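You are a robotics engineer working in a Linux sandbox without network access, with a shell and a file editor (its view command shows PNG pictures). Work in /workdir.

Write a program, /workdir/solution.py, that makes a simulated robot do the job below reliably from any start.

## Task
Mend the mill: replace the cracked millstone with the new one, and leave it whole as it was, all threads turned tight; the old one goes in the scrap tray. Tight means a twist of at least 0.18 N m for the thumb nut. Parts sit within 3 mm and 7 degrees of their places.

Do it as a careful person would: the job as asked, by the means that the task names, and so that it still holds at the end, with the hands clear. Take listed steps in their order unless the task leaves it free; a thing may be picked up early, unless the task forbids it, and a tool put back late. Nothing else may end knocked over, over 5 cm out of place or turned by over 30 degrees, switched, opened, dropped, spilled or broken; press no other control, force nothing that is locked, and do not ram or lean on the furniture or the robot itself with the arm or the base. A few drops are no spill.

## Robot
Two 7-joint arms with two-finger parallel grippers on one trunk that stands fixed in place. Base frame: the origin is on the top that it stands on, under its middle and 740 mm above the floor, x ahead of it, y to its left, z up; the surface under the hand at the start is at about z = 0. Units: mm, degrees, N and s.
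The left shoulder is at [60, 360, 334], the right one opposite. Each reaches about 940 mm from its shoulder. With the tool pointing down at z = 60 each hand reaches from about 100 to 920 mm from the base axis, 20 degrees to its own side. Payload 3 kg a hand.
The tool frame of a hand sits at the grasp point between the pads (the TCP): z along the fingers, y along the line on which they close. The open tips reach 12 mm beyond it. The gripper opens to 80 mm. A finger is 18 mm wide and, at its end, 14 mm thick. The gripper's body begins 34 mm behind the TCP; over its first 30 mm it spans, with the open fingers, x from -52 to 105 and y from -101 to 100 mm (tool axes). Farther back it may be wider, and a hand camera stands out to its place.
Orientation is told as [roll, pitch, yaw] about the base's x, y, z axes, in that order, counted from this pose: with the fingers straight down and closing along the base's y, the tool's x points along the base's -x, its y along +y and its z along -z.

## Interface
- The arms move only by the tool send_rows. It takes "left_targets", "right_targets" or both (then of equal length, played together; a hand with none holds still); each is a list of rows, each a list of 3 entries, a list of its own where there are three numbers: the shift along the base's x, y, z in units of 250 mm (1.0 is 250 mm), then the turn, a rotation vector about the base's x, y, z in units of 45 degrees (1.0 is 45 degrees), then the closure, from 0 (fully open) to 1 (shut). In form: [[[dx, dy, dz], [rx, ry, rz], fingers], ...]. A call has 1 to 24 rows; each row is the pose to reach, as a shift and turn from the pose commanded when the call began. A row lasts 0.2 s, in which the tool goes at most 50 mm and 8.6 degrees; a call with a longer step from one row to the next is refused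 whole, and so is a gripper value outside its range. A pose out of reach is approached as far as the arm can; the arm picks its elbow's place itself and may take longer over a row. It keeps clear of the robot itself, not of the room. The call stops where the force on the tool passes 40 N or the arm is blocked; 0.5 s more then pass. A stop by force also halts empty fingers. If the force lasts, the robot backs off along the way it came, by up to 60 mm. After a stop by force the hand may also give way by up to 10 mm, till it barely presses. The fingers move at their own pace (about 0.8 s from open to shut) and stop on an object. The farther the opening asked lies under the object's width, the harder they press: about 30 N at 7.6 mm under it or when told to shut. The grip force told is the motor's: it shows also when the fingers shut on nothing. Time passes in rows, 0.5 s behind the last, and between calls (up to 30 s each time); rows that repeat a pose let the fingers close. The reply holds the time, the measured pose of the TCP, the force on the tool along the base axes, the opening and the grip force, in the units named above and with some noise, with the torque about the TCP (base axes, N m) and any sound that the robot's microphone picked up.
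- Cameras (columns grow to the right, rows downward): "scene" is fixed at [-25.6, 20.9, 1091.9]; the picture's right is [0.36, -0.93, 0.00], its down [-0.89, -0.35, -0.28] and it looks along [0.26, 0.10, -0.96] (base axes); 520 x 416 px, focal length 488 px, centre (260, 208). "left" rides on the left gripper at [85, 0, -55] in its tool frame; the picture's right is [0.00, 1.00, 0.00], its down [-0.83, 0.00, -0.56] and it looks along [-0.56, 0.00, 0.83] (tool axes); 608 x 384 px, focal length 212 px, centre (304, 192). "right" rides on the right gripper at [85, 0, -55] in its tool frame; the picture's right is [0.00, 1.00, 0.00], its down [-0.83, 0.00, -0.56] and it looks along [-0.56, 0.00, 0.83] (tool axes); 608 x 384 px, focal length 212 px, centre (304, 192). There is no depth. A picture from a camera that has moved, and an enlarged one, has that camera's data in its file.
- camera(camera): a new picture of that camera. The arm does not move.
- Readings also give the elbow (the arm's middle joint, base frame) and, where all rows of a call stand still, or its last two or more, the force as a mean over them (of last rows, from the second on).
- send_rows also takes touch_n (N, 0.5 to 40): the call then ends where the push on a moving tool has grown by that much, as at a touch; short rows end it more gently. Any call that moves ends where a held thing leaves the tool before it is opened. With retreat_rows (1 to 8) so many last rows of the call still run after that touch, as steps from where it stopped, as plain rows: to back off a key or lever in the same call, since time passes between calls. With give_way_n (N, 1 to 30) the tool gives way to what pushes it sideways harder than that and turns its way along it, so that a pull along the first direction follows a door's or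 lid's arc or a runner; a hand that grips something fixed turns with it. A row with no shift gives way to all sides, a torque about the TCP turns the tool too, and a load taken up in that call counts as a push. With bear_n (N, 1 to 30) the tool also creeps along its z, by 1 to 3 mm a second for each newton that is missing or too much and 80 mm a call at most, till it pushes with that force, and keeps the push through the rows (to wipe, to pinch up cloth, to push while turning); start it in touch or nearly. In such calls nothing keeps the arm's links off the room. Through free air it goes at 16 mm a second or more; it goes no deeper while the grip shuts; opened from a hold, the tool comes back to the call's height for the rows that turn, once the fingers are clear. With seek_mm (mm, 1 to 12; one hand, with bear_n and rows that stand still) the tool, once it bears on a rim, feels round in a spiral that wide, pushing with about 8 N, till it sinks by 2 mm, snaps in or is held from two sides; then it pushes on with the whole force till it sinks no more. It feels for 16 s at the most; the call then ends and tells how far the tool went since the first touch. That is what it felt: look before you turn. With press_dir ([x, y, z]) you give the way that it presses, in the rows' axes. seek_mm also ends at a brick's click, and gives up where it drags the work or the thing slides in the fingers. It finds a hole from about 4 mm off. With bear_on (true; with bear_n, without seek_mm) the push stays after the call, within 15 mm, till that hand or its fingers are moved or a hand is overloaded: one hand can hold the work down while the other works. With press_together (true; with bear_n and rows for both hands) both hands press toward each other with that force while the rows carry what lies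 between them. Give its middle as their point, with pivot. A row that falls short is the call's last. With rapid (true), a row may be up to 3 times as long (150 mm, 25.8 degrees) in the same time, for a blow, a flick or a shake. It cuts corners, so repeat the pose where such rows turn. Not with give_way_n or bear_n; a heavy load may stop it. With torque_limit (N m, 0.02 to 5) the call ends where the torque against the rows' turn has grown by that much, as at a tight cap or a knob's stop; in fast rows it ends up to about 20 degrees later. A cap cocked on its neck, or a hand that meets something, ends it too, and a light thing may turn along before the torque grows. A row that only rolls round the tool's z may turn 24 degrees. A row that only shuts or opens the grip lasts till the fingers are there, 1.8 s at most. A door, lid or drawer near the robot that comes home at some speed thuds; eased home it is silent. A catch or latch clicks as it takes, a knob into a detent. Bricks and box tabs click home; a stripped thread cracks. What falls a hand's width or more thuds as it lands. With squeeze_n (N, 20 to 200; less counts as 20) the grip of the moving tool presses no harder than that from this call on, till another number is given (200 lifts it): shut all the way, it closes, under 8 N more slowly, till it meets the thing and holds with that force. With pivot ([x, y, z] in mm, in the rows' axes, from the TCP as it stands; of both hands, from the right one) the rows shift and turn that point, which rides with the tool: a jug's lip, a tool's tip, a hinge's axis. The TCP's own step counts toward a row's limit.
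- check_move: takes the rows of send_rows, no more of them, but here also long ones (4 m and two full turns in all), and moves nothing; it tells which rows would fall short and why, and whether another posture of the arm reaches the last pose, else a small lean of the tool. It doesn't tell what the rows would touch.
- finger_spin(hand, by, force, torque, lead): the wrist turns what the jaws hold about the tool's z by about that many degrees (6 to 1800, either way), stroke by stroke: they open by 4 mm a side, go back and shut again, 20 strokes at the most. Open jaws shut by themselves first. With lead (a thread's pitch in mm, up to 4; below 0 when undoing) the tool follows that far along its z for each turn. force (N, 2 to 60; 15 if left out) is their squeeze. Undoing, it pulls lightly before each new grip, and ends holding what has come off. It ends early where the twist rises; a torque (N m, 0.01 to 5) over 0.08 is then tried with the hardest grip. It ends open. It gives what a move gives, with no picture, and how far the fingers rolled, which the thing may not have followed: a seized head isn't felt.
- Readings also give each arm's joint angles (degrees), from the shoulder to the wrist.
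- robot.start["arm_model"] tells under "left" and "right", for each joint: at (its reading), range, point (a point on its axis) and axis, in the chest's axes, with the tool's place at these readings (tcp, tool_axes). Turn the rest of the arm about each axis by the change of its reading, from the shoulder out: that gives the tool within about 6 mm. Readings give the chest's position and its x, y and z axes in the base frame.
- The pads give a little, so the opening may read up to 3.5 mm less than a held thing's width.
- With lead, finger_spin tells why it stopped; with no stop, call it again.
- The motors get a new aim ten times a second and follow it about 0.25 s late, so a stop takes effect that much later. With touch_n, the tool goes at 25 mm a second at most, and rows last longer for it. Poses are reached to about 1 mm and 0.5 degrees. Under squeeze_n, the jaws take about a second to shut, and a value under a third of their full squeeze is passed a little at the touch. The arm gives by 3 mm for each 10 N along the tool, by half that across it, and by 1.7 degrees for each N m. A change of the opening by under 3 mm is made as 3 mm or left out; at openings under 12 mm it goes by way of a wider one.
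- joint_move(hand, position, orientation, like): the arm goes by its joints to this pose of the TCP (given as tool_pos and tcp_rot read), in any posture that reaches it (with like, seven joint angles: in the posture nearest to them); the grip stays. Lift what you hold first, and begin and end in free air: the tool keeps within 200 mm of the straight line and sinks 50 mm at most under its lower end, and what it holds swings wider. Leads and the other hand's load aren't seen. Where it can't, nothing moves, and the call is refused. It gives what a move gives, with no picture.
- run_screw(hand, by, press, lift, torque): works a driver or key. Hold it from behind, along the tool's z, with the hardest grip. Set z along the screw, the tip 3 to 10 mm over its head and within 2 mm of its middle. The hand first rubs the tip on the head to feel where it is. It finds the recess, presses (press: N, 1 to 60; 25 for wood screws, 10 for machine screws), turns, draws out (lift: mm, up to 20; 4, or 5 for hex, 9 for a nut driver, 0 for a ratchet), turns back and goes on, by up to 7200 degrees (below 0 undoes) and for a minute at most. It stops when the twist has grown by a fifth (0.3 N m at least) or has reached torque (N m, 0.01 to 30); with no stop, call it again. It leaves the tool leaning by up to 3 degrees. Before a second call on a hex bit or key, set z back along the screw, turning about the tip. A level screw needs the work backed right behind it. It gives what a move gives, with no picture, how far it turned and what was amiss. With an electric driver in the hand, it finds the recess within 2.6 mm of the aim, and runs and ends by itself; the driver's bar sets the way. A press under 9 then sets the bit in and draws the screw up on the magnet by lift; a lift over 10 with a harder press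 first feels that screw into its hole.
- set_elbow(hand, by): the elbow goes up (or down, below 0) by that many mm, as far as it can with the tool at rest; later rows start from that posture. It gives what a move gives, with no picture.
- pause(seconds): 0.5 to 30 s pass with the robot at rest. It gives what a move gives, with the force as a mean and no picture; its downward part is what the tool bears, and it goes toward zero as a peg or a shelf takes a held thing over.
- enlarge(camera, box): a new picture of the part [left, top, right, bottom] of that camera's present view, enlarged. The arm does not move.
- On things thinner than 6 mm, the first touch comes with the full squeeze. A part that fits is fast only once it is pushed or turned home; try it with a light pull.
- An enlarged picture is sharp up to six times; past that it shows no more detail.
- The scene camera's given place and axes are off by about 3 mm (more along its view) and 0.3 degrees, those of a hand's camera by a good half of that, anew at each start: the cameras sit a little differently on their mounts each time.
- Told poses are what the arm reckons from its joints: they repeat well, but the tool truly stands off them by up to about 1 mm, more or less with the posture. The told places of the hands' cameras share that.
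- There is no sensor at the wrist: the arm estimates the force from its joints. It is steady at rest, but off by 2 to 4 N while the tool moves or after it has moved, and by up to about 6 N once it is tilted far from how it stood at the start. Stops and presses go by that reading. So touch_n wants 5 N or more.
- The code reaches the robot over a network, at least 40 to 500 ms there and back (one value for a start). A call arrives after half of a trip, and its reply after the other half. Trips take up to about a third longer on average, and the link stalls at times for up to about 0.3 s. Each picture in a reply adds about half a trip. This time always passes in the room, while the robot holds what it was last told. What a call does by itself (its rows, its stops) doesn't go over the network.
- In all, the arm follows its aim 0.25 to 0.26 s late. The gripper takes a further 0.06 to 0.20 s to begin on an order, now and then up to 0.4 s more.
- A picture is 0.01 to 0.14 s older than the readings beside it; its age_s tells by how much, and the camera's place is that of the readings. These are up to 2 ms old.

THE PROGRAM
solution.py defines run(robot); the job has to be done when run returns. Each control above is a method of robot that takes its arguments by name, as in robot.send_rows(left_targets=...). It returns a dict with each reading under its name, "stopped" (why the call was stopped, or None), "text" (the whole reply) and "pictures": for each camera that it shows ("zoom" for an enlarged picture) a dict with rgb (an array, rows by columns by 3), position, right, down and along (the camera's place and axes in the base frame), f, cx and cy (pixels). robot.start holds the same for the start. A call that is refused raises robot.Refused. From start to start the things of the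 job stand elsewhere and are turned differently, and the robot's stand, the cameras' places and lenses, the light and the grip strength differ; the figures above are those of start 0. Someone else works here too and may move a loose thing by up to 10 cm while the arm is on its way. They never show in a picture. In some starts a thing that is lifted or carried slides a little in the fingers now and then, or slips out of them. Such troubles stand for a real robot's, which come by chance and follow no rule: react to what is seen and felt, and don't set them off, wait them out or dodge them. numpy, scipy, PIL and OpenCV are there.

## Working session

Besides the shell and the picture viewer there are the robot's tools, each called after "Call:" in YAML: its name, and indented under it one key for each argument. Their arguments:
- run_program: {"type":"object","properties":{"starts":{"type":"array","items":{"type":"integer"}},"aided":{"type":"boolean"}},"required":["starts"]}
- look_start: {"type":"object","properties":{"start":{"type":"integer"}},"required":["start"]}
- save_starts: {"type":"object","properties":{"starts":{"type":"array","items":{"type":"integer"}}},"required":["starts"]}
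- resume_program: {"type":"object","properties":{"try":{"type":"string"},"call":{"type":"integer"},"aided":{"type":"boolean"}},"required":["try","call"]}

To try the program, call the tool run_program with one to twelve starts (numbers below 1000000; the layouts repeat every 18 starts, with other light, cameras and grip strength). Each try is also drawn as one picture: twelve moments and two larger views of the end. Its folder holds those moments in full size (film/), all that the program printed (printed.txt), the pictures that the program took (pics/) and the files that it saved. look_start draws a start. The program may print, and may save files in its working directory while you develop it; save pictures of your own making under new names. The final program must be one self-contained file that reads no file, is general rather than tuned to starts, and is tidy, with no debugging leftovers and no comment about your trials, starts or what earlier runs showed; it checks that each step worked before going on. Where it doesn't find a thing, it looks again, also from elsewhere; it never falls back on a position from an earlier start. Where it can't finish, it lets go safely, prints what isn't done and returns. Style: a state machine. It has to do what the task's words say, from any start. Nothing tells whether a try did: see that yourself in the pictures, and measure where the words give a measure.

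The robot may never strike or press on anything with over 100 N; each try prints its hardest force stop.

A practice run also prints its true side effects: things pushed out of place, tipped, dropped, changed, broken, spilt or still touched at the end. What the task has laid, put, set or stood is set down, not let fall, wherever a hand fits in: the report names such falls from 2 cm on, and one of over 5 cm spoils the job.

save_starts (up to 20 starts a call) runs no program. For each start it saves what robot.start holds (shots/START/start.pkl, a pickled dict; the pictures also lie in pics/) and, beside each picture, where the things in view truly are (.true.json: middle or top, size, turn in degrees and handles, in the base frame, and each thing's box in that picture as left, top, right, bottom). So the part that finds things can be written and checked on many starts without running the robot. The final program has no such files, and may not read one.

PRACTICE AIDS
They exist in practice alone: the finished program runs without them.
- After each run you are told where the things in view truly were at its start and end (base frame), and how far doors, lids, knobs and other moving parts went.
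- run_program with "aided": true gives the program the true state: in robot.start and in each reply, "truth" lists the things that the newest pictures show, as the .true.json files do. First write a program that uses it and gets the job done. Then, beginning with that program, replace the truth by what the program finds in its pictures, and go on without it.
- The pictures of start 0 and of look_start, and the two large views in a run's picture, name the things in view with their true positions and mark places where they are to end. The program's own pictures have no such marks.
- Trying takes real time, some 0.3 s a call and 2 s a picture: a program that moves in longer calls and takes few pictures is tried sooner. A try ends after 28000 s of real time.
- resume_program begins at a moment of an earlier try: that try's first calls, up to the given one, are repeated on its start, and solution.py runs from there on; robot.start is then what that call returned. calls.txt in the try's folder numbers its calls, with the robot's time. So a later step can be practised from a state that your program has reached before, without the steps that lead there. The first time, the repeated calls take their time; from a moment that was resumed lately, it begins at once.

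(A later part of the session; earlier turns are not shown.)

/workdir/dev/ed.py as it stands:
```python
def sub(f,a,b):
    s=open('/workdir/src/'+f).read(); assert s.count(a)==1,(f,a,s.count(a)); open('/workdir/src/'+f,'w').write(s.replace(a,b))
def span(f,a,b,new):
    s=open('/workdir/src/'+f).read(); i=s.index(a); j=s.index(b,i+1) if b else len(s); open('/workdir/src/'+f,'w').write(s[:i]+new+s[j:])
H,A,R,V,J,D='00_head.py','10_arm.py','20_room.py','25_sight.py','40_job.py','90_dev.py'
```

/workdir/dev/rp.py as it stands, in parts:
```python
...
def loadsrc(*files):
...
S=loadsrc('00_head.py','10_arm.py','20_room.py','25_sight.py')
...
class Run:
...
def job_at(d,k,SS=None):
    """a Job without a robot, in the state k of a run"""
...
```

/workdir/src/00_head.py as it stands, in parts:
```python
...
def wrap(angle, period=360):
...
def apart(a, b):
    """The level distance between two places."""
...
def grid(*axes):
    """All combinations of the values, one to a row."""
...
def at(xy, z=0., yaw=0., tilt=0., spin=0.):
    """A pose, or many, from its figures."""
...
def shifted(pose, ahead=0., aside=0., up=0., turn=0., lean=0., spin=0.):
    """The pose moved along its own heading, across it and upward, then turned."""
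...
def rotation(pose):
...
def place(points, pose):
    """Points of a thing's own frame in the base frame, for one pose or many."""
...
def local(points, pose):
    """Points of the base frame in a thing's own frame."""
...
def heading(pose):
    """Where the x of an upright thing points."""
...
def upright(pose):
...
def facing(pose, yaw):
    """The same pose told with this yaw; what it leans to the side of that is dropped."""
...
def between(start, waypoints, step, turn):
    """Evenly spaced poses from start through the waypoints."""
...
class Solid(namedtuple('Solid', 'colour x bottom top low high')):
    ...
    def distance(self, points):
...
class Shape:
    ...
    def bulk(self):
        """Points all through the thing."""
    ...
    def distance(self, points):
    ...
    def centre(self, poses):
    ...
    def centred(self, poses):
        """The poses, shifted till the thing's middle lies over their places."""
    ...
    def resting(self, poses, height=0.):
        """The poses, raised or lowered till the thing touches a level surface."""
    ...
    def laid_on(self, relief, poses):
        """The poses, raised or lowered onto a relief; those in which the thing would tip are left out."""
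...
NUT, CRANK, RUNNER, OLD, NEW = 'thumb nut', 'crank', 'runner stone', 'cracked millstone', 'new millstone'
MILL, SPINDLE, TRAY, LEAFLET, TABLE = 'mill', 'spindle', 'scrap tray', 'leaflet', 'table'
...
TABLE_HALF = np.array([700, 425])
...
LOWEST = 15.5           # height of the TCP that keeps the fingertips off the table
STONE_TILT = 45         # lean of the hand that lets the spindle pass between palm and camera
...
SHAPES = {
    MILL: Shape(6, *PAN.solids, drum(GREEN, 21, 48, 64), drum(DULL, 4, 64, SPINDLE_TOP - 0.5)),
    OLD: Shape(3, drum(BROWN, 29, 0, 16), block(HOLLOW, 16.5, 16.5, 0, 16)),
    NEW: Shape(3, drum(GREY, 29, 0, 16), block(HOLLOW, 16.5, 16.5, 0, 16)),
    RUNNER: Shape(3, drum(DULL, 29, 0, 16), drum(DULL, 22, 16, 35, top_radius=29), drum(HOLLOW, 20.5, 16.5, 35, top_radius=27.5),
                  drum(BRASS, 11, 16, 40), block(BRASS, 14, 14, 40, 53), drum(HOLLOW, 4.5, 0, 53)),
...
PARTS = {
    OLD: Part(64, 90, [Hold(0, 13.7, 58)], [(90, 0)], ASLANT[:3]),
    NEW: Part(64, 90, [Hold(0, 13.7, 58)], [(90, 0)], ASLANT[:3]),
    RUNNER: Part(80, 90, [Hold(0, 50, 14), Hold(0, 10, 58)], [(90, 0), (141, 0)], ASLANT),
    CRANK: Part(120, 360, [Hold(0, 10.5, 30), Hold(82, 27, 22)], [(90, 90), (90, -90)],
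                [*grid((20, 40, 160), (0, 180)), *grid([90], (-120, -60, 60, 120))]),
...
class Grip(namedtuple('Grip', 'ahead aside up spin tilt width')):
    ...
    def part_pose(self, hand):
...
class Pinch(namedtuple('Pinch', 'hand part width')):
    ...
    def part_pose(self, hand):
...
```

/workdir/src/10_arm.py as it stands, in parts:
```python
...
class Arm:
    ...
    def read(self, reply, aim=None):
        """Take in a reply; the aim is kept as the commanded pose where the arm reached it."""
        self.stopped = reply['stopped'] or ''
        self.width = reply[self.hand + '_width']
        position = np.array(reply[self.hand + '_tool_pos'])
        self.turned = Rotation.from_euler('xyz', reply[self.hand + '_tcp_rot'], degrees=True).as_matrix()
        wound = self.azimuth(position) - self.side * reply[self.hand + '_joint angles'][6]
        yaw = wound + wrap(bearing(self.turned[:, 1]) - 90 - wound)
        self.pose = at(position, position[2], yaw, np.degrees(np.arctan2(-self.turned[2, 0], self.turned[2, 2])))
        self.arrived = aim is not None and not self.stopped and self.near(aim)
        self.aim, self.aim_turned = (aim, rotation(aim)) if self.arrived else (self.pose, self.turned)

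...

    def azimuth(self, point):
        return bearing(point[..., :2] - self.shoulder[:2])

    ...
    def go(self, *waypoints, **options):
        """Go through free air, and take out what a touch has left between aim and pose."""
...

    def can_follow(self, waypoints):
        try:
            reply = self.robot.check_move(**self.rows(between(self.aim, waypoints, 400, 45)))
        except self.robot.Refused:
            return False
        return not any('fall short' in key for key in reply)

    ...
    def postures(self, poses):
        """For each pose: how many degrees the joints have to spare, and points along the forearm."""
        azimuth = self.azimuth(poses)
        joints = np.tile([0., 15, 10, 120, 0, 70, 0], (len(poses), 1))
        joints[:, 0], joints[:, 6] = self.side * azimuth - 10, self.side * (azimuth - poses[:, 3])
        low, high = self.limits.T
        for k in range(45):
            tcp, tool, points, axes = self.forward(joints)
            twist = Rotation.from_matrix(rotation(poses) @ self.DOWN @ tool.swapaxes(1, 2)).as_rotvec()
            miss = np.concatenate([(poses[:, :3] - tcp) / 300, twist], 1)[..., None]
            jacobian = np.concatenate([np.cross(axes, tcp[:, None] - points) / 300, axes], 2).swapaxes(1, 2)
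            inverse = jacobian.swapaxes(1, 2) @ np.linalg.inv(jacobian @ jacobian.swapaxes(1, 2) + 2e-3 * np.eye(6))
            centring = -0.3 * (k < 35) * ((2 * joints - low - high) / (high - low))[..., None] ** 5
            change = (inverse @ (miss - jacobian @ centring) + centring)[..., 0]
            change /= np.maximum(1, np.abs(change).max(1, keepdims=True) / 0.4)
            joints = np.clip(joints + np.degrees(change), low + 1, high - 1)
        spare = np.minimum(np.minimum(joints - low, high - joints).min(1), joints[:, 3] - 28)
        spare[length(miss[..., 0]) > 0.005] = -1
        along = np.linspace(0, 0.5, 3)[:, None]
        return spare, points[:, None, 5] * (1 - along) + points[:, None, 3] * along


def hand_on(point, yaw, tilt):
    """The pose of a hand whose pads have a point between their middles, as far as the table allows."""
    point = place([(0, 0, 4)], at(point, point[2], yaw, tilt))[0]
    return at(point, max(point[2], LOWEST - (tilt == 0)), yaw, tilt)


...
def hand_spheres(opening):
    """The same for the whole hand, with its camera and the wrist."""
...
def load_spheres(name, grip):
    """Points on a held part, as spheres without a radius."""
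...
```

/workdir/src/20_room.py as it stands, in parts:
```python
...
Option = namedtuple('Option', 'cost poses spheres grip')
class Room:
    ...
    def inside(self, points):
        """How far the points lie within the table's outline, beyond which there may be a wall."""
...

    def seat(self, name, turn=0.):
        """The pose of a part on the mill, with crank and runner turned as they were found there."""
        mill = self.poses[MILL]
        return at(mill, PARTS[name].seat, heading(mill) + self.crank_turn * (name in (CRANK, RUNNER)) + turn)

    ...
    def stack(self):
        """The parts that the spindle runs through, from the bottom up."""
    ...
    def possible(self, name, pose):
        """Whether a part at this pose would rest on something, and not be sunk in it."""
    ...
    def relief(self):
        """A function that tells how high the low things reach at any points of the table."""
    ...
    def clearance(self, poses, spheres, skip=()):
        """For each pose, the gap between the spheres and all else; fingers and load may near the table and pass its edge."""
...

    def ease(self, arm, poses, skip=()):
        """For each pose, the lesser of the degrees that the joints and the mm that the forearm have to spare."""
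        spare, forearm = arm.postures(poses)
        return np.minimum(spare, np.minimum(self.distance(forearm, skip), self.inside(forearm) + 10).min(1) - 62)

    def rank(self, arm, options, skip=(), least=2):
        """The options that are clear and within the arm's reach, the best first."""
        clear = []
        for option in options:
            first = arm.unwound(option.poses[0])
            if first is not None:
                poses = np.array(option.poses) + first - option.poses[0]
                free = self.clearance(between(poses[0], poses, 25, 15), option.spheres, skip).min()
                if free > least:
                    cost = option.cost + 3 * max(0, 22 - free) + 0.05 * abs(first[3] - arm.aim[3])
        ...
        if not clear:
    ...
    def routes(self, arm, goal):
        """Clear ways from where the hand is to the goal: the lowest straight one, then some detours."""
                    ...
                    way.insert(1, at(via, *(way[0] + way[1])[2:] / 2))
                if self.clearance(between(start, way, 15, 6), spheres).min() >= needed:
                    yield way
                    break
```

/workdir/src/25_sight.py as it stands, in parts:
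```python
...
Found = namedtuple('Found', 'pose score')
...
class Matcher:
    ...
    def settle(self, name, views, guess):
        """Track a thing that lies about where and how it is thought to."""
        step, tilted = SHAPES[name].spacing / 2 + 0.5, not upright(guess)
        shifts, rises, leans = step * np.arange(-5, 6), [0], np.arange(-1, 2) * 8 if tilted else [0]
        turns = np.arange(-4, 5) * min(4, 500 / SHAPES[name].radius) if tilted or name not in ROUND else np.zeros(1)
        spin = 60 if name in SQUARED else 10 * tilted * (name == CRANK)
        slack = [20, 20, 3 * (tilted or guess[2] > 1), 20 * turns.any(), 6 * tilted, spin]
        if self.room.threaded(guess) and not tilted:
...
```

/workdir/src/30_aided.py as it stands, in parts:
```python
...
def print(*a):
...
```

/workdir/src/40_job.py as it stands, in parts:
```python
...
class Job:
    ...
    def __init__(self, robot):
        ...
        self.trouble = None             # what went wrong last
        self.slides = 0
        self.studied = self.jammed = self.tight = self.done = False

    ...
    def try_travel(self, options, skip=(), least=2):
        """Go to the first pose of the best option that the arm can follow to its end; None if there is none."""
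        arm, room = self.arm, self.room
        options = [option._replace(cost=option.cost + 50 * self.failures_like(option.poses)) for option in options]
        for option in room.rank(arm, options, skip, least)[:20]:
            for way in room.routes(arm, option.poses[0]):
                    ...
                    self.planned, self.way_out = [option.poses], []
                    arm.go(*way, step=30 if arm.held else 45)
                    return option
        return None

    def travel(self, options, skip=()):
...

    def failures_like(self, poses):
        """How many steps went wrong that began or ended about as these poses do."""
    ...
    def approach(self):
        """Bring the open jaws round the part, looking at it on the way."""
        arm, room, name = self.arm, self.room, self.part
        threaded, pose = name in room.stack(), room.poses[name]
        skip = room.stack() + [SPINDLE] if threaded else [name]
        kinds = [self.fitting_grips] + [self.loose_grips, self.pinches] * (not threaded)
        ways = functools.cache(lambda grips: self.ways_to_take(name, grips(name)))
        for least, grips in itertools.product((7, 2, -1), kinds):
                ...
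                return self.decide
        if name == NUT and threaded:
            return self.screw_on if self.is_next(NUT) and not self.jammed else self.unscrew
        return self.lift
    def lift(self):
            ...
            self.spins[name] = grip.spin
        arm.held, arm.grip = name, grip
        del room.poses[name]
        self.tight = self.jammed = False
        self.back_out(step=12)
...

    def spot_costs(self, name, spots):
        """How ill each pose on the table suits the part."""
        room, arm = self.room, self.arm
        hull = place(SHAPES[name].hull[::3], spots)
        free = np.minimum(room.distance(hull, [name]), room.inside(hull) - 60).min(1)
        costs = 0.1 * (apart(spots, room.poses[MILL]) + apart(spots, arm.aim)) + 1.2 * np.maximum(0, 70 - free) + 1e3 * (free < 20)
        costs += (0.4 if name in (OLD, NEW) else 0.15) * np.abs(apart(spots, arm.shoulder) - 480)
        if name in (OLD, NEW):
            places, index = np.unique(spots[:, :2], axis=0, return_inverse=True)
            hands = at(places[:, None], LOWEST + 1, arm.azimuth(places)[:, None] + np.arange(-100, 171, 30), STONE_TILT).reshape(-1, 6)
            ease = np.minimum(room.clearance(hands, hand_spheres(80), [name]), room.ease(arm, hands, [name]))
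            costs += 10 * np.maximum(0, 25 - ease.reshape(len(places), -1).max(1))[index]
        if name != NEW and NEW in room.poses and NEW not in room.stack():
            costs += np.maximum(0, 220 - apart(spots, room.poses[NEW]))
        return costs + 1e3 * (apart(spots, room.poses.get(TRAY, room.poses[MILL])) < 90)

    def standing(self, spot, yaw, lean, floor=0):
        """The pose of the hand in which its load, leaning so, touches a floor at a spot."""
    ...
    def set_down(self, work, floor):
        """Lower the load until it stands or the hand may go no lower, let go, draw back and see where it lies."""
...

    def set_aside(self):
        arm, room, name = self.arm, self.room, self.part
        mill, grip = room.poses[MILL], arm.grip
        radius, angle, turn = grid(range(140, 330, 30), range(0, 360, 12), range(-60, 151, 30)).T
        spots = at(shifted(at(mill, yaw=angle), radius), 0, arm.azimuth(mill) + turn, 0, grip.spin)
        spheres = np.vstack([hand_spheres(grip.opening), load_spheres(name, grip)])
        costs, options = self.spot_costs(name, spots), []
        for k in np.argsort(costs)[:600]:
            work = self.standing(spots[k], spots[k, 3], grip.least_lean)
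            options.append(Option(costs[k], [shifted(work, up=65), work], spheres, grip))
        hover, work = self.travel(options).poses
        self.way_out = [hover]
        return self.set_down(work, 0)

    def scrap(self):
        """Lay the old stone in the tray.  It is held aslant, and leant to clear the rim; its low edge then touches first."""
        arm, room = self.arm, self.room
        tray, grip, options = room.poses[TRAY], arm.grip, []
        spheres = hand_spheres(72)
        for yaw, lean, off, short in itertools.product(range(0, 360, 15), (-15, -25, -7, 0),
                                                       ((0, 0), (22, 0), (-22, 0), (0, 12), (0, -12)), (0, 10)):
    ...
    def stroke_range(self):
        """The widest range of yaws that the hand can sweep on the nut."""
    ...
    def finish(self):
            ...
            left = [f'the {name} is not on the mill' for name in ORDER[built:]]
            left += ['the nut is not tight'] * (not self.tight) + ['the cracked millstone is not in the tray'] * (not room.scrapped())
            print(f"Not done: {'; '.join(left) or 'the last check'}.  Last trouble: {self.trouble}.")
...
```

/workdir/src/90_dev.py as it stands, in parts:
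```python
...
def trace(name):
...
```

```bash
cd /workdir; cp -r src old/src_027; PYTHONPATH=dev python - <<'E'
from ed import *
# arm
sub(A,"        self.width = reply[self.hand + '_width']\n","        self.width, self.elbow = reply[self.hand + '_width'], np.array(reply[self.hand + '_elbow'])\n")
sub(A,'''        """For each pose: how many degrees the joints have to spare, and points along the forearm."""''','''        """For each pose: how many degrees the joints have to spare, their angles and their points."""''')
span(A,"        along = np.linspace(0, 0.5, 3)[:, None]\n","\n\ndef hand_on","        return spare, joints, points\n")
sub(A,"    def can_follow(self, waypoints):",'''    def raise_elbow(self):
        self.read(self.robot.set_elbow(hand=self.hand, by=100), self.aim)

    def can_follow(self, waypoints):''')
sub(A,'''    def azimuth(self, point):''','''    def azimuth(self, point):''')
# room
sub(R,'''    def seat(self, name, turn=0.):''','''    def before_wall(self, points):
        """How far the points lie from the table's far edge, where the wall stands."""
        return TABLE_HALF[1] + np.sign(local(np.zeros(3), self.table)[1]) * local(points, self.table)[..., 1]

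    def seat(self, name, turn=0.):''')
span(R,"    def ease(self","    def rank(",'''    def elbow_room(self, joints, points):
        """The mm that the elbow has to spare from the wall; it may swing out, the more so with the wrist folded."""
        return self.before_wall(points[:, 3]) - 180 - 3 * np.clip(20 - joints[:, 5], 0, 25)

    def ease(self, arm, poses, skip=()):
        """For each pose, the least of what the joints, the forearm and the elbow have to spare."""
        spare, joints, points = arm.postures(poses)
        forearm = points[:, None, 5] + np.linspace(0, 0.5, 3)[:, None] * (points[:, None, 3] - points[:, None, 5])
        free = np.minimum(self.distance(forearm, skip), self.inside(forearm) + 10).min(1) - 62
        return np.min([spare, free, self.elbow_room(joints, points) / 2], 0)

    def ease_of_taking(self, arm, name, hands):
        """For each row of poses of the open hand, the clearance and ease of the best one."""
        hands = hands - at((0, 0), yaw=360 * np.round((hands[..., 3] - arm.azimuth(hands) - 45) / 360))
        ease = self.ease(arm, hands.reshape(-1, 6), [name]).reshape(hands.shape[:2])
        return np.minimum(self.clearance(hands, hand_spheres(80), [name]), ease).max(1)

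''')
sub(R,'''                if self.clearance(between(start, way, 15, 6), spheres).min() >= needed:
                    yield way
                    break
''','''                poses = between(start, way, 15, 6)
                if self.clearance(poses, spheres).min() >= needed:
                    elbow_room = self.elbow_room(*arm.postures(np.vstack([start, poses[::3]]))[1:])
                    if elbow_room.min() >= min(0, elbow_room[0] - 10):
                        yield way
                        break
''')
# sight
sub(V,'''        step, tilted = SHAPES[name].spacing / 2 + 0.5, not upright(guess)
''','''        step, tilted = SHAPES[name].spacing / 2 + 0.5, not upright(guess)
        if not tilted and not self.room.threaded(guess) and guess[[2, 4]].any():
            guess = at(guess, guess[2], heading(guess))
            guess = next(iter(SHAPES[name].laid_on(self.room.relief(), guess[None])), guess)
''')
# job
sub(J,'''        arm, room = self.arm, self.room
        options = [option._replace(cost=option.cost + 50''','''        arm, room = self.arm, self.room
        self.mind_elbow()
        options = [option._replace(cost=option.cost + 50''')
sub(J,'''                    arm.go(*way, step=30 if arm.held else 45)
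''','''                    arm.go(*way, step=30 if arm.held else 45)
                    self.mind_elbow()
''')
sub(J,'''    def failures_like(self''','''    def mind_elbow(self):
        if self.room.before_wall(self.arm.elbow) < 240:
            self.arm.raise_elbow()

    def failures_like(self''')
sub(J,'''        arm, room, name = self.arm, self.room, self.part
        threaded, pose = name in room.stack(), room.poses[name]
''','''        arm, room, name = self.arm, self.room, self.part
        self.tries += 1
        self.failed += self.planned * (self.tries > 2)
        threaded, pose = name in room.stack(), room.poses[name]
''')
sub(J,'''        if name == NUT and threaded:
            return self.screw_on''','''        self.tries = 0
        if name == NUT and threaded:
            return self.screw_on''')
sub(J,"        self.slides = 0\n","        self.awkward = []               # places from which a part could not be taken for fitting\n        self.tries = self.slides = 0    # approaches since the last good one; stones drawn into the open\n")
sub(J,'''        arm.held, arm.grip = name, grip
        del room.poses[name]
''','''        arm.held, arm.grip = name, grip
        self.awkward += [room.poses.pop(name)] * (not self.fitting)
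''')
span(J,"    def spot_costs(self","    def standing(",'''    def spot_costs(self, name, spots):
        """How ill each pose on the table suits the part."""
        room, arm = self.room, self.arm
        hull = place(SHAPES[name].hull[::3], spots)
        free = np.minimum(room.distance(hull, [name]), room.inside(hull) - 60).min(1)
        costs = 0.1 * (apart(spots, room.poses[MILL]) + apart(spots, arm.aim)) + 1.2 * np.maximum(0, 70 - free) + 1e3 * (free < 20)
        costs += (0.4 if name in (OLD, NEW) else 0.15) * np.abs(apart(spots, arm.shoulder) - 480)
        costs += 60 * sum(apart(spots, other) < 70 for other in self.awkward)
        if name in (OLD, NEW):
            places, index = np.unique(spots[:, :2], axis=0, return_inverse=True)
            hands = at(places[:, None], LOWEST + 1, arm.azimuth(places)[:, None] + np.arange(-100, 171, 30), STONE_TILT)
            costs += 10 * np.maximum(0, 25 - room.ease_of_taking(arm, name, hands))[index]
        if name != NEW and NEW in room.poses and NEW not in room.stack():
            costs += np.maximum(0, 220 - apart(spots, room.poses[NEW]))
        return costs + 1e3 * (apart(spots, room.poses.get(TRAY, room.poses[MILL])) < 90)

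''')
span(J,"    def set_aside(self):","    def scrap(self):",'''    def set_aside(self):
        """Put the part on a free spot; one that will not stand up yet goes where the next grip can right it."""
        arm, room, name = self.arm, self.room, self.part
        mill, grip = room.poses[MILL], arm.grip
        radius, angle, turn = grid((*range(140, 330, 30), 370, 430, 500), range(0, 360, 12), range(-60, 151, 30)).T
        spots = at(shifted(at(mill, yaw=angle), radius), 0, arm.azimuth(mill) + turn, 0, grip.spin)
        spots = spots[(np.abs(apart(spots, arm.shoulder) - 520) < 260) & (room.inside(spots) > 80)]
        costs = self.spot_costs(name, spots)
        best = np.argsort(costs)[:600]
        spots, costs, lean = spots[best], costs[best], wrap(grip.least_lean)
        if abs(lean) > 25:
            hands = at(spots[:, None], LOWEST + 3, spots[:, 3:4] + (0, 180), (50, -25) if lean > 0 else (-25, 50))
            costs += 10 * np.maximum(0, 20 - room.ease_of_taking(arm, name, hands))
        spheres = np.vstack([hand_spheres(grip.opening), load_spheres(name, grip)])
        works = [self.standing(spot, spot[3], lean) for spot in spots]
        hover, work = self.travel([Option(cost, [shifted(work, up=65), work], spheres, grip) for cost, work in zip(costs, works)]).poses
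        self.way_out = [hover]
        return self.set_down(work, 0)

''')
E
grep -n "postures(" src/*.py dev/rp.py; cd dev; cat > /tmp/v.py <<'E'
import sys; sys.path.insert(0,'/workdir/dev')
from rp import *
def show(d,state,part,which=0):
    r=Run(d); ks=[k for k,s in enumerate(r.states) if s['state']==state and s['job']['part']==part]
    SS,job=job_at(d,ks[which]); room,arm=job.room,job.arm; t=time.time()
    class Stop(Exception): pass
    def tt(options,skip=(),least=2):
        rk=room.rank(arm,options,skip,least)
        for x in rk[:20]:
            if list(room.routes(arm,x.poses[0])):
                print(d,state,part,which,least,len(rk),round(x.cost),x.poses[-1].round(),type(x.grip).__name__,f'{time.time()-t:.1f}s'); raise Stop
        print('   none',least,len(options),len(rk))
    job.try_travel=tt
    try: print('   ->',getattr(job,state)().__name__)
    except Stop: pass
    except SS.Trouble as e: print(e)
show('027_start96','set_aside',S.NEW)
show('027_start88','set_aside',S.NUT,1)
show('027_start88','set_aside',S.NUT,2)
show('027_start101','set_aside',S.CRANK,1)
show('027_start101','set_aside',S.NUT,-1)
for d in ('026_start83','026_start75','026_start67','026_start82'):
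    r=Run(d); seen={}
    for s in r.states:
        if s['state'] in('approach','set_aside','scrap','fit'):
            key=s['state'],s['job']['part']; show(d,*key,seen.get(key,0)); seen[key]=seen.get(key,0)+1
E
python /tmp/v.py 2>&1 | sed -e 's/  */ /g' -e 's/\. / /g' -e 's/026_start//'
```

```text
src/10_arm.py:114:    def postures(self, poses):
src/20_room.py:112:        spare, joints, points = arm.postures(poses)
src/20_room.py:156:                    elbow_room = self.elbow_room(*arm.postures(np.vstack([start, poses[::3]]))[1:])
Traceback (most recent call last):
 File "/tmp/v.py", line 17, in <module>
 show('027_start96','set_aside',S.NEW)
 ~~~~^^^^^^^^^^^^^^^^^^^^^^^^^^^^^^^^^
 File "/tmp/v.py", line 14, in show
 try: print(' ->',getattr(job,state)().__name__)
 ~~~~~~~~~~~~~~~~~~^^
 File "S", line 1498, in set_aside
 File "S", line 504, in inside
 File "S", line 80, in local
ValueError: operands could not be broadcast together with shapes (2400,6) (3,) 
```

```bash
cd /workdir; sed -i 's/(room.inside(spots) > 80)/(room.inside(spots[:, :3]) > 80)/' src/40_job.py; cd dev; python /tmp/v.py 2>&1 | sed -e 's/  */ /g' -e 's/\. / /g' -e 's/026_start//' -e 's/ millstone//' -e 's/ stone//' -e 's/thumb //' -e 's/ 0 0\.\]/]/' | grep -v "^ none 7 0 0"
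```

```text
027_start96 set_aside new 0 2 144 254 [ 425 -172 19 15 20 0.] Grip 1.1s
027_start88 set_aside nut 1 2 123 161 [431 -48 19 184 50 0.] Grip 1.1s
027_start88 set_aside nut 2 2 141 158 [402 -23 19 4 50 0.] Grip 1.1s
027_start101 set_aside crank 1 2 234 60 [ 341 -226 30 66 50 0.] Grip 0.8s
027_start101 set_aside nut -1 2 165 146 [331 167 20 6 -25 0.] Grip 1.0s
83 approach nut 0 7 33 24 [219 -8 151 170] Grip 0.1s
83 set_aside nut 0 2 143 77 [386 -43 17 36 -1 0.] Grip 0.7s
83 approach crank 0 7 5 25 [219 -8 134 45] Grip 0.1s
83 set_aside crank 0 2 194 88 [364 243 14 36 4 0.] Grip 0.8s
83 approach runner 0 7 4 25 [219 -8 134 45] Grip 0.1s
83 set_aside runner 0 2 219 83 [356 -37 55 6 -0 0.] Grip 0.8s
83 approach cracked 0 7 22 48 [222 -7 81 10 45 0.] Grip 0.1s
83 scrap cracked 0 2 7 236 [ 123 -190 36 42 38 0.] Grip 1.0s
83 approach new 0 7 6 42 [181 105 17 70 45 0.] Grip 0.2s
83 fit new 0 2 3 29 [221 -6 82 41 45 0.] Grip 0.1s
83 approach runner 1 7 1 3 [355 -37 54 4] Grip 0.1s
83 fit runner 0 2 4 26 [219 -8 135 45] Grip 0.1s
 none 7 10 0
83 approach crank 1 7 71 70 [ 388 -225 31 30 20 0.] Grip 1.5s
83 fit crank 0 2 1 24 [219 -8 135 45 1 0.] Grip 0.1s
83 approach nut 1 7 10 20 [403 -88 17 10] Grip 0.2s
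83 fit nut 0 2 22 20 [219 -8 152 38 3 0.] Grip 0.1s
75 approach nut 0 7 32 0 [326 100 151 160] Grip 0.1s
75 set_aside nut 0 2 213 44 [125 99 17 210 -1 0.] Grip 0.8s
75 approach crank 0 7 5 8 [326 100 134 45] Grip 0.1s
75 set_aside crank 0 2 234 53 [188 200 14 -0 5 0.] Grip 0.8s
75 approach runner 0 7 4 2 [326 100 134 45] Grip 0.1s
75 set_aside runner 0 2 271 64 [308 269 55 60] Grip 0.8s
75 approach cracked 0 7 28 48 [328 102 81 60 45 0.] Grip 0.1s
75 scrap cracked 0 2 176 42 [252 -72 30 92 30 0.] Grip 1.1s
 none 7 51 0
75 approach new 0 7 10 34 [437 79 17 -20 20 0.] Grip 1.0s
75 set_aside new 0 2 247 183 [460 -49 18 60 20 0.] Grip 1.2s
 none 7 72 0
75 approach new 1 7 101 1 [440 -27 18 0 5 0.] Grip 1.2s
75 fit new 0 2 3 29 [327 98 82 -45 45 0.] Grip 0.1s
75 approach runner 1 7 8 5 [309 268 54 59] Grip 0.1s
75 fit runner 0 2 4 1 [326 99 134 45 1 0.] Grip 0.1s
75 set_aside runner 1 2 294 39 [440 -27 60 60 -0 0.] Grip 0.9s
75 approach runner 2 7 6 0 [440 -27 54 60] Grip 0.1s
75 fit runner 1 2 4 1 [326 99 134 45] Grip 0.1s
75 set_aside runner 2 2 294 39 [440 -27 63 60] Grip 0.8s
75 approach runner 3 7 6 0 [440 -27 54 60] Grip 0.1s
75 fit runner 2 2 4 1 [326 99 134 45] Grip 0.1s
75 approach crank 1 7 3 23 [188 201 14 -0] Grip 0.1s
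75 fit crank 0 2 1 2 [324 97 138 45 3 0.] Grip 0.1s
75 approach nut 1 7 29 2 [126 100 17 80] Grip 0.3s
75 fit nut 0 2 22 0 [326 100 151 75 -0 0.] Grip 0.1s
67 approach nut 0 7 32 3 [255 28 151 160] Grip 0.1s
67 set_aside nut 0 2 147 102 [489 198 18 213 -1 0.] Grip 0.8s
67 approach crank 0 7 5 11 [255 28 134 45] Grip 0.1s
67 set_aside crank 0 2 180 96 [ 307 -134 14 63 4 0.] Grip 0.8s
67 approach runner 0 7 4 4 [255 28 134 45] Grip 0.1s
67 set_aside runner 0 2 168 112 [117 57 54 183] Grip 0.9s
67 approach cracked 0 7 29 49 [252 29 81 170 45 0.] Grip 0.1s
67 scrap cracked 0 2 55 85 [100 -98 29 13 31 0.] Grip 1.3s
67 approach new 0 7 17 41 [281 192 17 10 45 0.] Grip 0.3s
67 fit new 0 2 3 28 [257 29 82 20 45 0.] Grip 0.1s
67 approach runner 1 7 1 33 [118 58 54 182] Grip 0.1s
67 fit runner 0 2 4 9 [254 28 134 45 1 0.] Grip 0.2s
67 approach crank 1 7 4 47 [ 307 -133 14 63] Grip 0.1s
67 fit crank 0 2 1 2 [254 28 135 45 1 0.] Grip 0.1s
67 approach nut 1 7 65 0 [489 199 17 50] Grip 0.2s
67 fit nut 0 2 22 0 [255 28 151 56 3 0.] Grip 0.1s
82 approach nut 0 7 32 0 [326 99 151 160] Grip 0.1s
82 set_aside nut 0 2 224 44 [124 98 17 210 -1 0.] Grip 0.8s
82 approach crank 0 7 5 8 [326 99 134 45] Grip 0.1s
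82 set_aside crank 0 2 250 51 [188 199 15 -0 4 0.] Grip 0.8s
82 approach runner 0 7 4 2 [326 99 134 45] Grip 0.1s
82 set_aside runner 0 2 291 63 [ 440 -101 54 -0] Grip 0.8s
82 approach cracked 0 7 28 48 [327 101 81 60 45 0.] Grip 0.1s
82 scrap cracked 0 2 80 73 [ 163 -141 30 67 30 0.] Grip 0.8s
82 approach new 0 7 8 42 [456 109 17 30 45 0.] Grip 0.2s
82 fit new 0 2 3 28 [327 99 83 20 46 0.] Grip 0.1s
82 approach runner 1 7 6 23 [ 456 -128 54 59] Grip 0.1s
82 approach runner 2 7 6 10 [371 -79 54 55] Grip 0.1s
82 fit runner 0 2 4 1 [325 98 135 45] Grip 0.1s
82 approach crank 1 7 3 23 [187 199 14 -0] Grip 0.1s
82 fit crank 0 2 1 2 [325 98 136 45 1 0.] Grip 0.1s
82 approach nut 1 7 26 2 [125 98 17 80] Grip 0.3s
82 fit nut 0 2 22 0 [326 99 151 75 -0 0.] Grip 0.1s
```

```bash
cd /workdir/dev; cat mock.py; cat par.sh
```

```text
import sys,pickle,copy,time,numpy as np,importlib.util,os
from scipy.spatial.transform import Rotation as Rot
sys.path.insert(0,'/workdir/dev')
from layouts import layout
def loadsol(f='/workdir/solution.py'):
    spec=importlib.util.spec_from_file_location('sol',f); m=importlib.util.module_from_spec(spec); spec.loader.exec_module(m); return m
S=loadsol()
class Refused(Exception): pass
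class Mock:
    Refused=Refused
    def __init__(s,n,shift=None):
        s.start=pickle.load(open(f'/workdir/shots/{n}/start.pkl','rb')); T=layout(n); s.t=0; s.calls=0
        nut=T['thumb nut']; x,y,_=nut['centre']; yaw=T['mill crank']['yaw']
        s.P={k:np.array([x,y,p.seat,yaw,0.]) for k,p in S.PARTS.items()}
        s.P[S.MILL]=np.array([x,y,0,yaw,0.])
        for k,nm in ((S.NEW,'new millstone'),(S.TRAY,'scrap tray'),(S.LEAFLET,'leaflet')):
            t=T.get(nm,dict(top=[300,-200,0],yaw=-90)); c=t.get('centre',t.get('top')); s.P[k]=np.array([c[0],c[1],0,t['yaw'],0.])
        if shift is not None: s.P[S.NEW][:2]+=shift
        s.p={h:np.array(s.start[h+'_tool_pos']) for h in('left','right')}; s.R={h:np.eye(3) for h in s.p}; s.yaw={h:0. for h in s.p}; s.w={h:80. for h in s.p}
        s.held=None; s.start['truth']=s.truth(); s.turned=0
    def truth(s):
        o=[]
        H={S.NUT:22,S.CRANK:44,S.RUNNER:53,S.OLD:16,S.NEW:16}
        names={S.NUT:'thumb nut',S.CRANK:'mill crank',S.RUNNER:'runner stone',S.OLD:'cracked millstone',S.NEW:'new millstone',S.MILL:'poppy seed mill',S.TRAY:'scrap tray',S.LEAFLET:'leaflet'}
        for k,p in s.P.items():
            c=S.shifted(p,39) if k==S.CRANK else S.shifted(p,0,-12) if k==S.MILL else p
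            h=H.get(k,10); o.append(dict(name=names[k],centre=[c[0],c[1],p[2]+h/2],size=[0,0,h],yaw=p[3],tilt=0,foot_top_z=[p[2],p[2]+h]))
        return o
    def rep(s,stopped=None):
        s.calls+=1
        r=dict(stopped=stopped,time=s.t,text='',truth=s.truth(),pictures={})
        for h,sd in(('left',-1),('right',1)):
            az=np.degrees(np.arctan2(s.p[h][1]+360*sd,s.p[h][0]-60))
            r[h+'_tool_pos']=list(s.p[h]); r[h+'_tcp_rot']=list(Rot.from_matrix(s.R[h]).as_euler('xyz',degrees=True)); r[h+'_width']=s.w[h]; r[h+'_joint angles']=[0]*6+[sd*(az-s.yaw[h])]
        return r
    def camera(s,**k): return s.rep()
    enlarge=camera
    def check_move(s,**k):
        assert len(list(k.values())[0])<=24
        return {}
    def joint_move(s,hand,position,orientation,like=None):
        s.p[hand]=np.array(position); s.R[hand]=Rot.from_euler('xyz',orientation,degrees=True).as_matrix(); s.yaw[hand]=orientation[2]; return s.rep()
    def finger_spin(s,hand,by,**k):
        s.t+=10
        if by<0: return s.rep('it has come off its thread')
        s.held=None; s.w[hand]=38; s.P[S.NUT][2]=134; return s.rep('rose to the torque')
    def send_rows(s,**k):
        h='left' if 'left_targets' in k else 'right'; rows=k[h+'_targets']; assert 1<=len(rows)<=24
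        p0,R0=s.p[h].copy(),s.R[h].copy(); s.t+=0.6
        for d,r,g in rows:
            p=p0+250*np.array(d); R=Rot.from_rotvec(45*np.array(r),degrees=True).as_matrix()@R0
            ang=np.degrees(Rot.from_matrix(R@s.R[h].T).magnitude()); dp=p-s.p[h]
            assert np.linalg.norm(dp)<=50 and ang<=24 and 0<=g<=1,(dp,ang,g)
            assert ang<=8.6 or abs(R[2,2])>.999
            dy=S.wrap(S.bearing(R[:,1])-90-s.yaw[h]); s.yaw[h]+=dy; s.p[h],s.R[h]=p,R; s.t+=.2; w=80*(1-g)
            if s.held and s.hh==h:
                n=s.held; P=s.P[n]; P[:3]=p+R@s.off; P[3]+=dy
                on=np.linalg.norm(P[:2]-s.P[S.MILL][:2])<5
                floor=S.PARTS[n].seat+(7.4*(n==S.NUT and 'touch_n' in k)) if on else 11*(n==S.OLD)
                if 'torque_limit' in k and P[2]<130: return s.rep('torque')
                if P[2]<floor-.5 and 'touch_n' in k: s.p[h][2]+=floor-P[2]; P[2]=floor; return s.rep('touch')
                if w>S.PARTS[n].width: s.held=None; P[2]=P[2] if n==S.NUT and on else floor
                else: w=S.PARTS[n].width
            elif w<5 and s.w[h]<5 and np.linalg.norm(s.P[S.NEW][:3]+(0,0,29)-p+dp)<19:
                if p[2]<28.5 and 'touch_n' in k: s.p[h][2]=29; return s.rep('touch')
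                if 'bear_n' in k: s.P[S.NEW][:2]+=dp[:2]
            elif w<5:
                n=min(S.PARTS,key=lambda n:np.linalg.norm(s.P[n][:3]+(0,0,S.PARTS[n].grasp)-p))
                if np.linalg.norm(s.P[n][:3]+(0,0,S.PARTS[n].grasp)-p)<10: s.held=n; s.hh=h; s.off=(s.P[n][:3]-p)@R; w=S.PARTS[n].width
            s.w[h]=w
        return s.rep()
if __name__=='__main__':
    os.chdir('/tmp')
    for n in map(int,sys.argv[1:]):
        t=time.time(); m=Mock(n); print('=====',n); S.run(m); print('DONE',n,round(m.t),m.calls,round(time.time()-t,1))
#!/bin/sh
cd /workdir/dev; export OMP_NUM_THREADS=1 OPENBLAS_NUM_THREADS=1
s=$1; shift
python $s 0 "$@" > /tmp/a.txt 2>&1 &
python $s 1 "$@" > /tmp/b.txt 2>&1
wait; cat /tmp/a.txt /tmp/b.txt
```

```bash
cd /workdir/dev; cat > t_plan.py <<'E'
"""planner-only Monte Carlo: t_plan.py seed0 seed1 drop_prob [v]"""
from rp import *
RUNS={}
for d in sorted(glob.glob('/workdir/runs/02[4-7]_start*')):
    if '025_start67' not in d: RUNS[int(d.split('start')[1])%18]=d
SS=loadsrc('00_head.py','10_arm.py','20_room.py','25_sight.py','40_job.py')
at,shifted,place,SH=SS.at,SS.shifted,SS.place,SS.SHAPES
def one(seed,pdrop,verbose):
    rng=np.random.default_rng(seed); d=RUNS[seed%18]
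    k=[k for k,s in enumerate(Run(d).states) if s['state']=='approach'][0]
    _,job=job_at(d,k,SS); arm,room=job.arm,job.room; job.spins={}; trace=[]; n=dict(moves=0,drops=0)
    def say(*a): trace.append(' '.join(str(x) for x in a))
    def send(poses,**o):
        arm.pose=arm.aim=poses[-1]; arm.turned=arm.aim_turned=SS.rotation(arm.aim); arm.arrived=True; arm.stopped=''
        arm.width=max(arm.opening,(arm.grip or job.grip).width if arm.held or (arm.opening==0 and job.grip and cur[0]=='lift') else 0); return True
    def feel(*w,force=7):
        send([shifted(w[-1],up=7*(force==7))]); return force==7
    arm.send,arm.feel=send,feel; job.mind_elbow=lambda:None; arm.can_follow=lambda w:True
    def free(name,pose,gap):
        hull=place(SH[name].bulk[::7],pose); return room.distance(hull,[name]).min()>gap and room.inside(hull).min()>5
    def find(name,pose):
        if cur[0] in('approach','scrap') and name!=SS.OLD and pose[2]<2 and n['moves']<2 and rng.random()<.2 and job.arm.pose[2]>60:
            for _ in range(50):
                new=shifted(at(shifted(at(pose,0,rng.uniform(0,360)),rng.uniform(40,100)),*pose[2:]),turn=rng.uniform(-30,30))
                if free(name,new,3): n['moves']+=1; say('MOVE',name,new.round()); return new
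        if name in SS.PARTS and not room.threaded(pose) and not SS.upright(pose) and cur[0]=='set_aside':
            t=abs(SS.wrap(pose[4])); p=SS.facing(pose,pose[3]+180*(SS.wrap(pose[4])<0))
            if name==SS.CRANK: stance=(90,90) if t<135 else (90,-90)
            else: stance=(180,0) if t>140 and name==SS.NUT else (141,0) if t>125 and name==SS.RUNNER else (90,0)
            return SH[name].resting(SH[name].centred(at(SH[name].centre(pose),0,p[3],*stance)))
        return pose
    job.eye.find=find; job.eye.check=lambda name,pose:SS.Found(pose,.6); job.eye.check_grip=lambda:arm.grip
    plain=job.try_travel
    def tt(options,skip=(),least=2):
        start=arm.aim; o=plain(options,skip,least)
        say('   travel',least,len(options),o and f'{o.cost:.0f} {o.poses[-1].round()} {type(o.grip).__name__}')
        if o and least<7 and cur[0]=='approach': n['tight']=n.get('tight',0)+1
        if o and arm.held and rng.random()<pdrop and n['drops']<3:
            name=arm.held; p=arm.grip.part_pose(start+(arm.aim-start)*rng.random()); relief=room.relief()
            stance=(0,0) if rng.random()<.8 else SS.PARTS[name].fallen[0]
            if name in (SS.OLD,SS.NEW): stance=(0,0)
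            for j in range(400):
                q=SH[name].centred(at(SH[name].centre(p)[:2]+rng.normal(0,8+j/3,2),0,SS.heading(p)+rng.normal(0,20 if stance==(0,0) else 180),*stance))
                q=SH[name].laid_on(relief,q[None])
                if len(q) and place(SH[name].hull,q[0])[:,2].min()<50 and room.possible(name,q[0]) and not room.threaded(q[0]) and free(name,q[0],-1.5): break
            else: return o
            room.poses[name]=q[0]; arm.held=arm.grip=None; arm.opening=80; n['drops']+=1; say('DROP',name,q[0].round()); raise Dropped
        return o
    job.try_travel=tt
    def unscrew(): job.stroke_range(); room.poses[SS.NUT][2]=141; return job.lift
    def screw_on(): job.stroke_range(); room.poses[SS.NUT]=room.seat(SS.NUT); job.tight=True; arm.opening=50; send([shifted(arm.aim,up=60)]); return job.decide
    def search():
        name,pose=job.lost.popitem(); room.poses[name]=pose; return job.decide
    def inspect(): job.done=True
    job.unscrew,job.screw_on,job.search,job.inspect=unscrew,screw_on,search,inspect
    state,cur,troubles,t=job.decide,[''],0,time.time(); arm.stopped=''; arm.holds=lambda:bool(arm.held)
    for step in range(110):
        cur[0]=state.__name__
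        if cur[0]!='decide': say(cur[0],job.part)
        try: state=state()
        except Dropped: state=job.decide
        except SS.Trouble as e:
            say('TROUBLE',e); troubles+=1; state=job.recover
        if state is None or troubles>4: break
    if verbose: print('\n'.join(trace))
    if verbose or not job.done or troubles or step>45+14*n['drops'] or n.get('tight'):
        print(seed,'L',seed%18,'done' if job.done else 'FAIL',step,n,troubles,[x for x in trace if x[:4] in('DROP','TROU')][:4],f'{time.time()-t:.0f}s',flush=True)
    return job.done
class Dropped(Exception): pass
if __name__=='__main__':
    r=[one(s,float(sys.argv[3]),len(sys.argv)>4) for s in range(int(sys.argv[1]),int(sys.argv[2]))]; print(sum(r),len(r))
E
export OMP_NUM_THREADS=1 OPENBLAS_NUM_THREADS=1; python t_plan.py 3 4 0 v | sed -e 's/  */ /g' -e 's/\. / /g' | tail -50
```

```text
 travel 7 4 1 [325 99 134 45 0 0.] Grip
lift runner stone
after_taking runner stone
set_aside runner stone
 travel 2 600 79 [198 42 54 60 0 0.] Grip
approach cracked millstone
 travel 7 36 48 [327 102 81 60 45 0.] Grip
lift cracked millstone
after_taking cracked millstone
scrap cracked millstone
 travel 2 960 47 [249 -72 28 93 30 0.] Grip
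MOVE scrap tray [ 244 -117 0 26 0 -0.]
after_taking cracked millstone
scrap cracked millstone
 travel 2 960 54 [ 244 -118 28 86 30 0.] Grip
approach new millstone
 travel 7 49 None
 travel 7 294 32 [433 79 17 -20 20 0.] Grip
lift new millstone
after_taking new millstone
set_aside new millstone
 travel 2 600 181 [426 -73 17 60 20 0.] Grip
approach new millstone
 travel 7 72 42 [425 -71 17 90 45 0.] Grip
lift new millstone
after_taking new millstone
fit new millstone
 travel 2 4 27 [326 102 81 82 45 0.] Grip
approach runner stone
 travel 7 7 8 [198 42 54 60 0 0.] Grip
lift runner stone
after_taking runner stone
fit runner stone
 travel 2 4 1 [325 99 134 45 0 0.] Grip
approach crank
 travel 7 10 1 [264 290 14 30 0 0.] Grip
lift crank
after_taking crank
fit crank
 travel 2 1 1 [325 99 134 45 0 0.] Grip
approach thumb nut
 travel 7 72 0 [159 135 17 40 0 0.] Grip
lift thumb nut
after_taking thumb nut
fit thumb nut
 travel 2 24 0 [325 99 151 35 0 0.] Grip
screw_on thumb nut
inspect thumb nut
3 L 3 done 50 {'moves': 1, 'drops': 0} 0 [] 7s
1 1
```

```bash
cd /workdir; ls; ls src dev runs | head -100; wc -l src/*.py; cat build.sh
```

```text
__pycache__
build.sh
dev
m.png
m0.png
m1.png
old
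pics
runs
shots
solution.py
src
start0
tab.py
dev:
base.py
cal.pkl
cal0.pkl
cal1.pkl
col.pkl
data.py
dbg1.py
dbg2.py
dbg3.py
ed.py
fitlib.py
kin.py
layouts.py
lg.sh
mock.py
mont.py
overlay.py
par.sh
rp.py
show.py
slips.py
t1.py
t2.py
t3.py
t4.py
t5.py
t6.py
t7.py
t7s.py
t_checks.py
t_col.py
t_hunt.py
t_plan.py
t_survey.py
util.py

runs:
002_start0
003_start0
004_start0
005_start0
006_start0
007_start0
008_start0
009_start0
010_start0
011_start0
012_start1
012_start10
012_start11
012_start13
012_start14
012_start15
012_start16
012_start3
012_start6
012_start8
013_start6
014_start1
014_start11
014_start14
014_start3
014_start6
014_start8
015_start6
016_start11
017_start18
017_start20
017_start22
017_start23
017_start24
017_start25
017_start26
017_start27
017_start29
017_start31
017_start33
017_start35
018_start29
019_start26
020_start0
020_start1
021_start27
021_start31
021_start38
021_start40
021_start41
021_start43
021_start44
021_start47
021_start48
021_start51
021_start52
021_start53
022_start41
023_start41
024_start27
024_start38
024_start41
   321 src/00_head.py
   160 src/10_arm.py
   161 src/20_room.py
   436 src/25_sight.py
    89 src/30_aided.py
   617 src/40_job.py
   134 src/90_dev.py
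    33 src/95_drop.py
    37 src/96_slip.py
    19 src/probe.py
     9 src/resume.py
  2016 total
#!/bin/sh
# usage: build.sh files...
cd /workdir/src; cat "$@" > ../solution.py; cd ..; python -m py_compile solution.py
```

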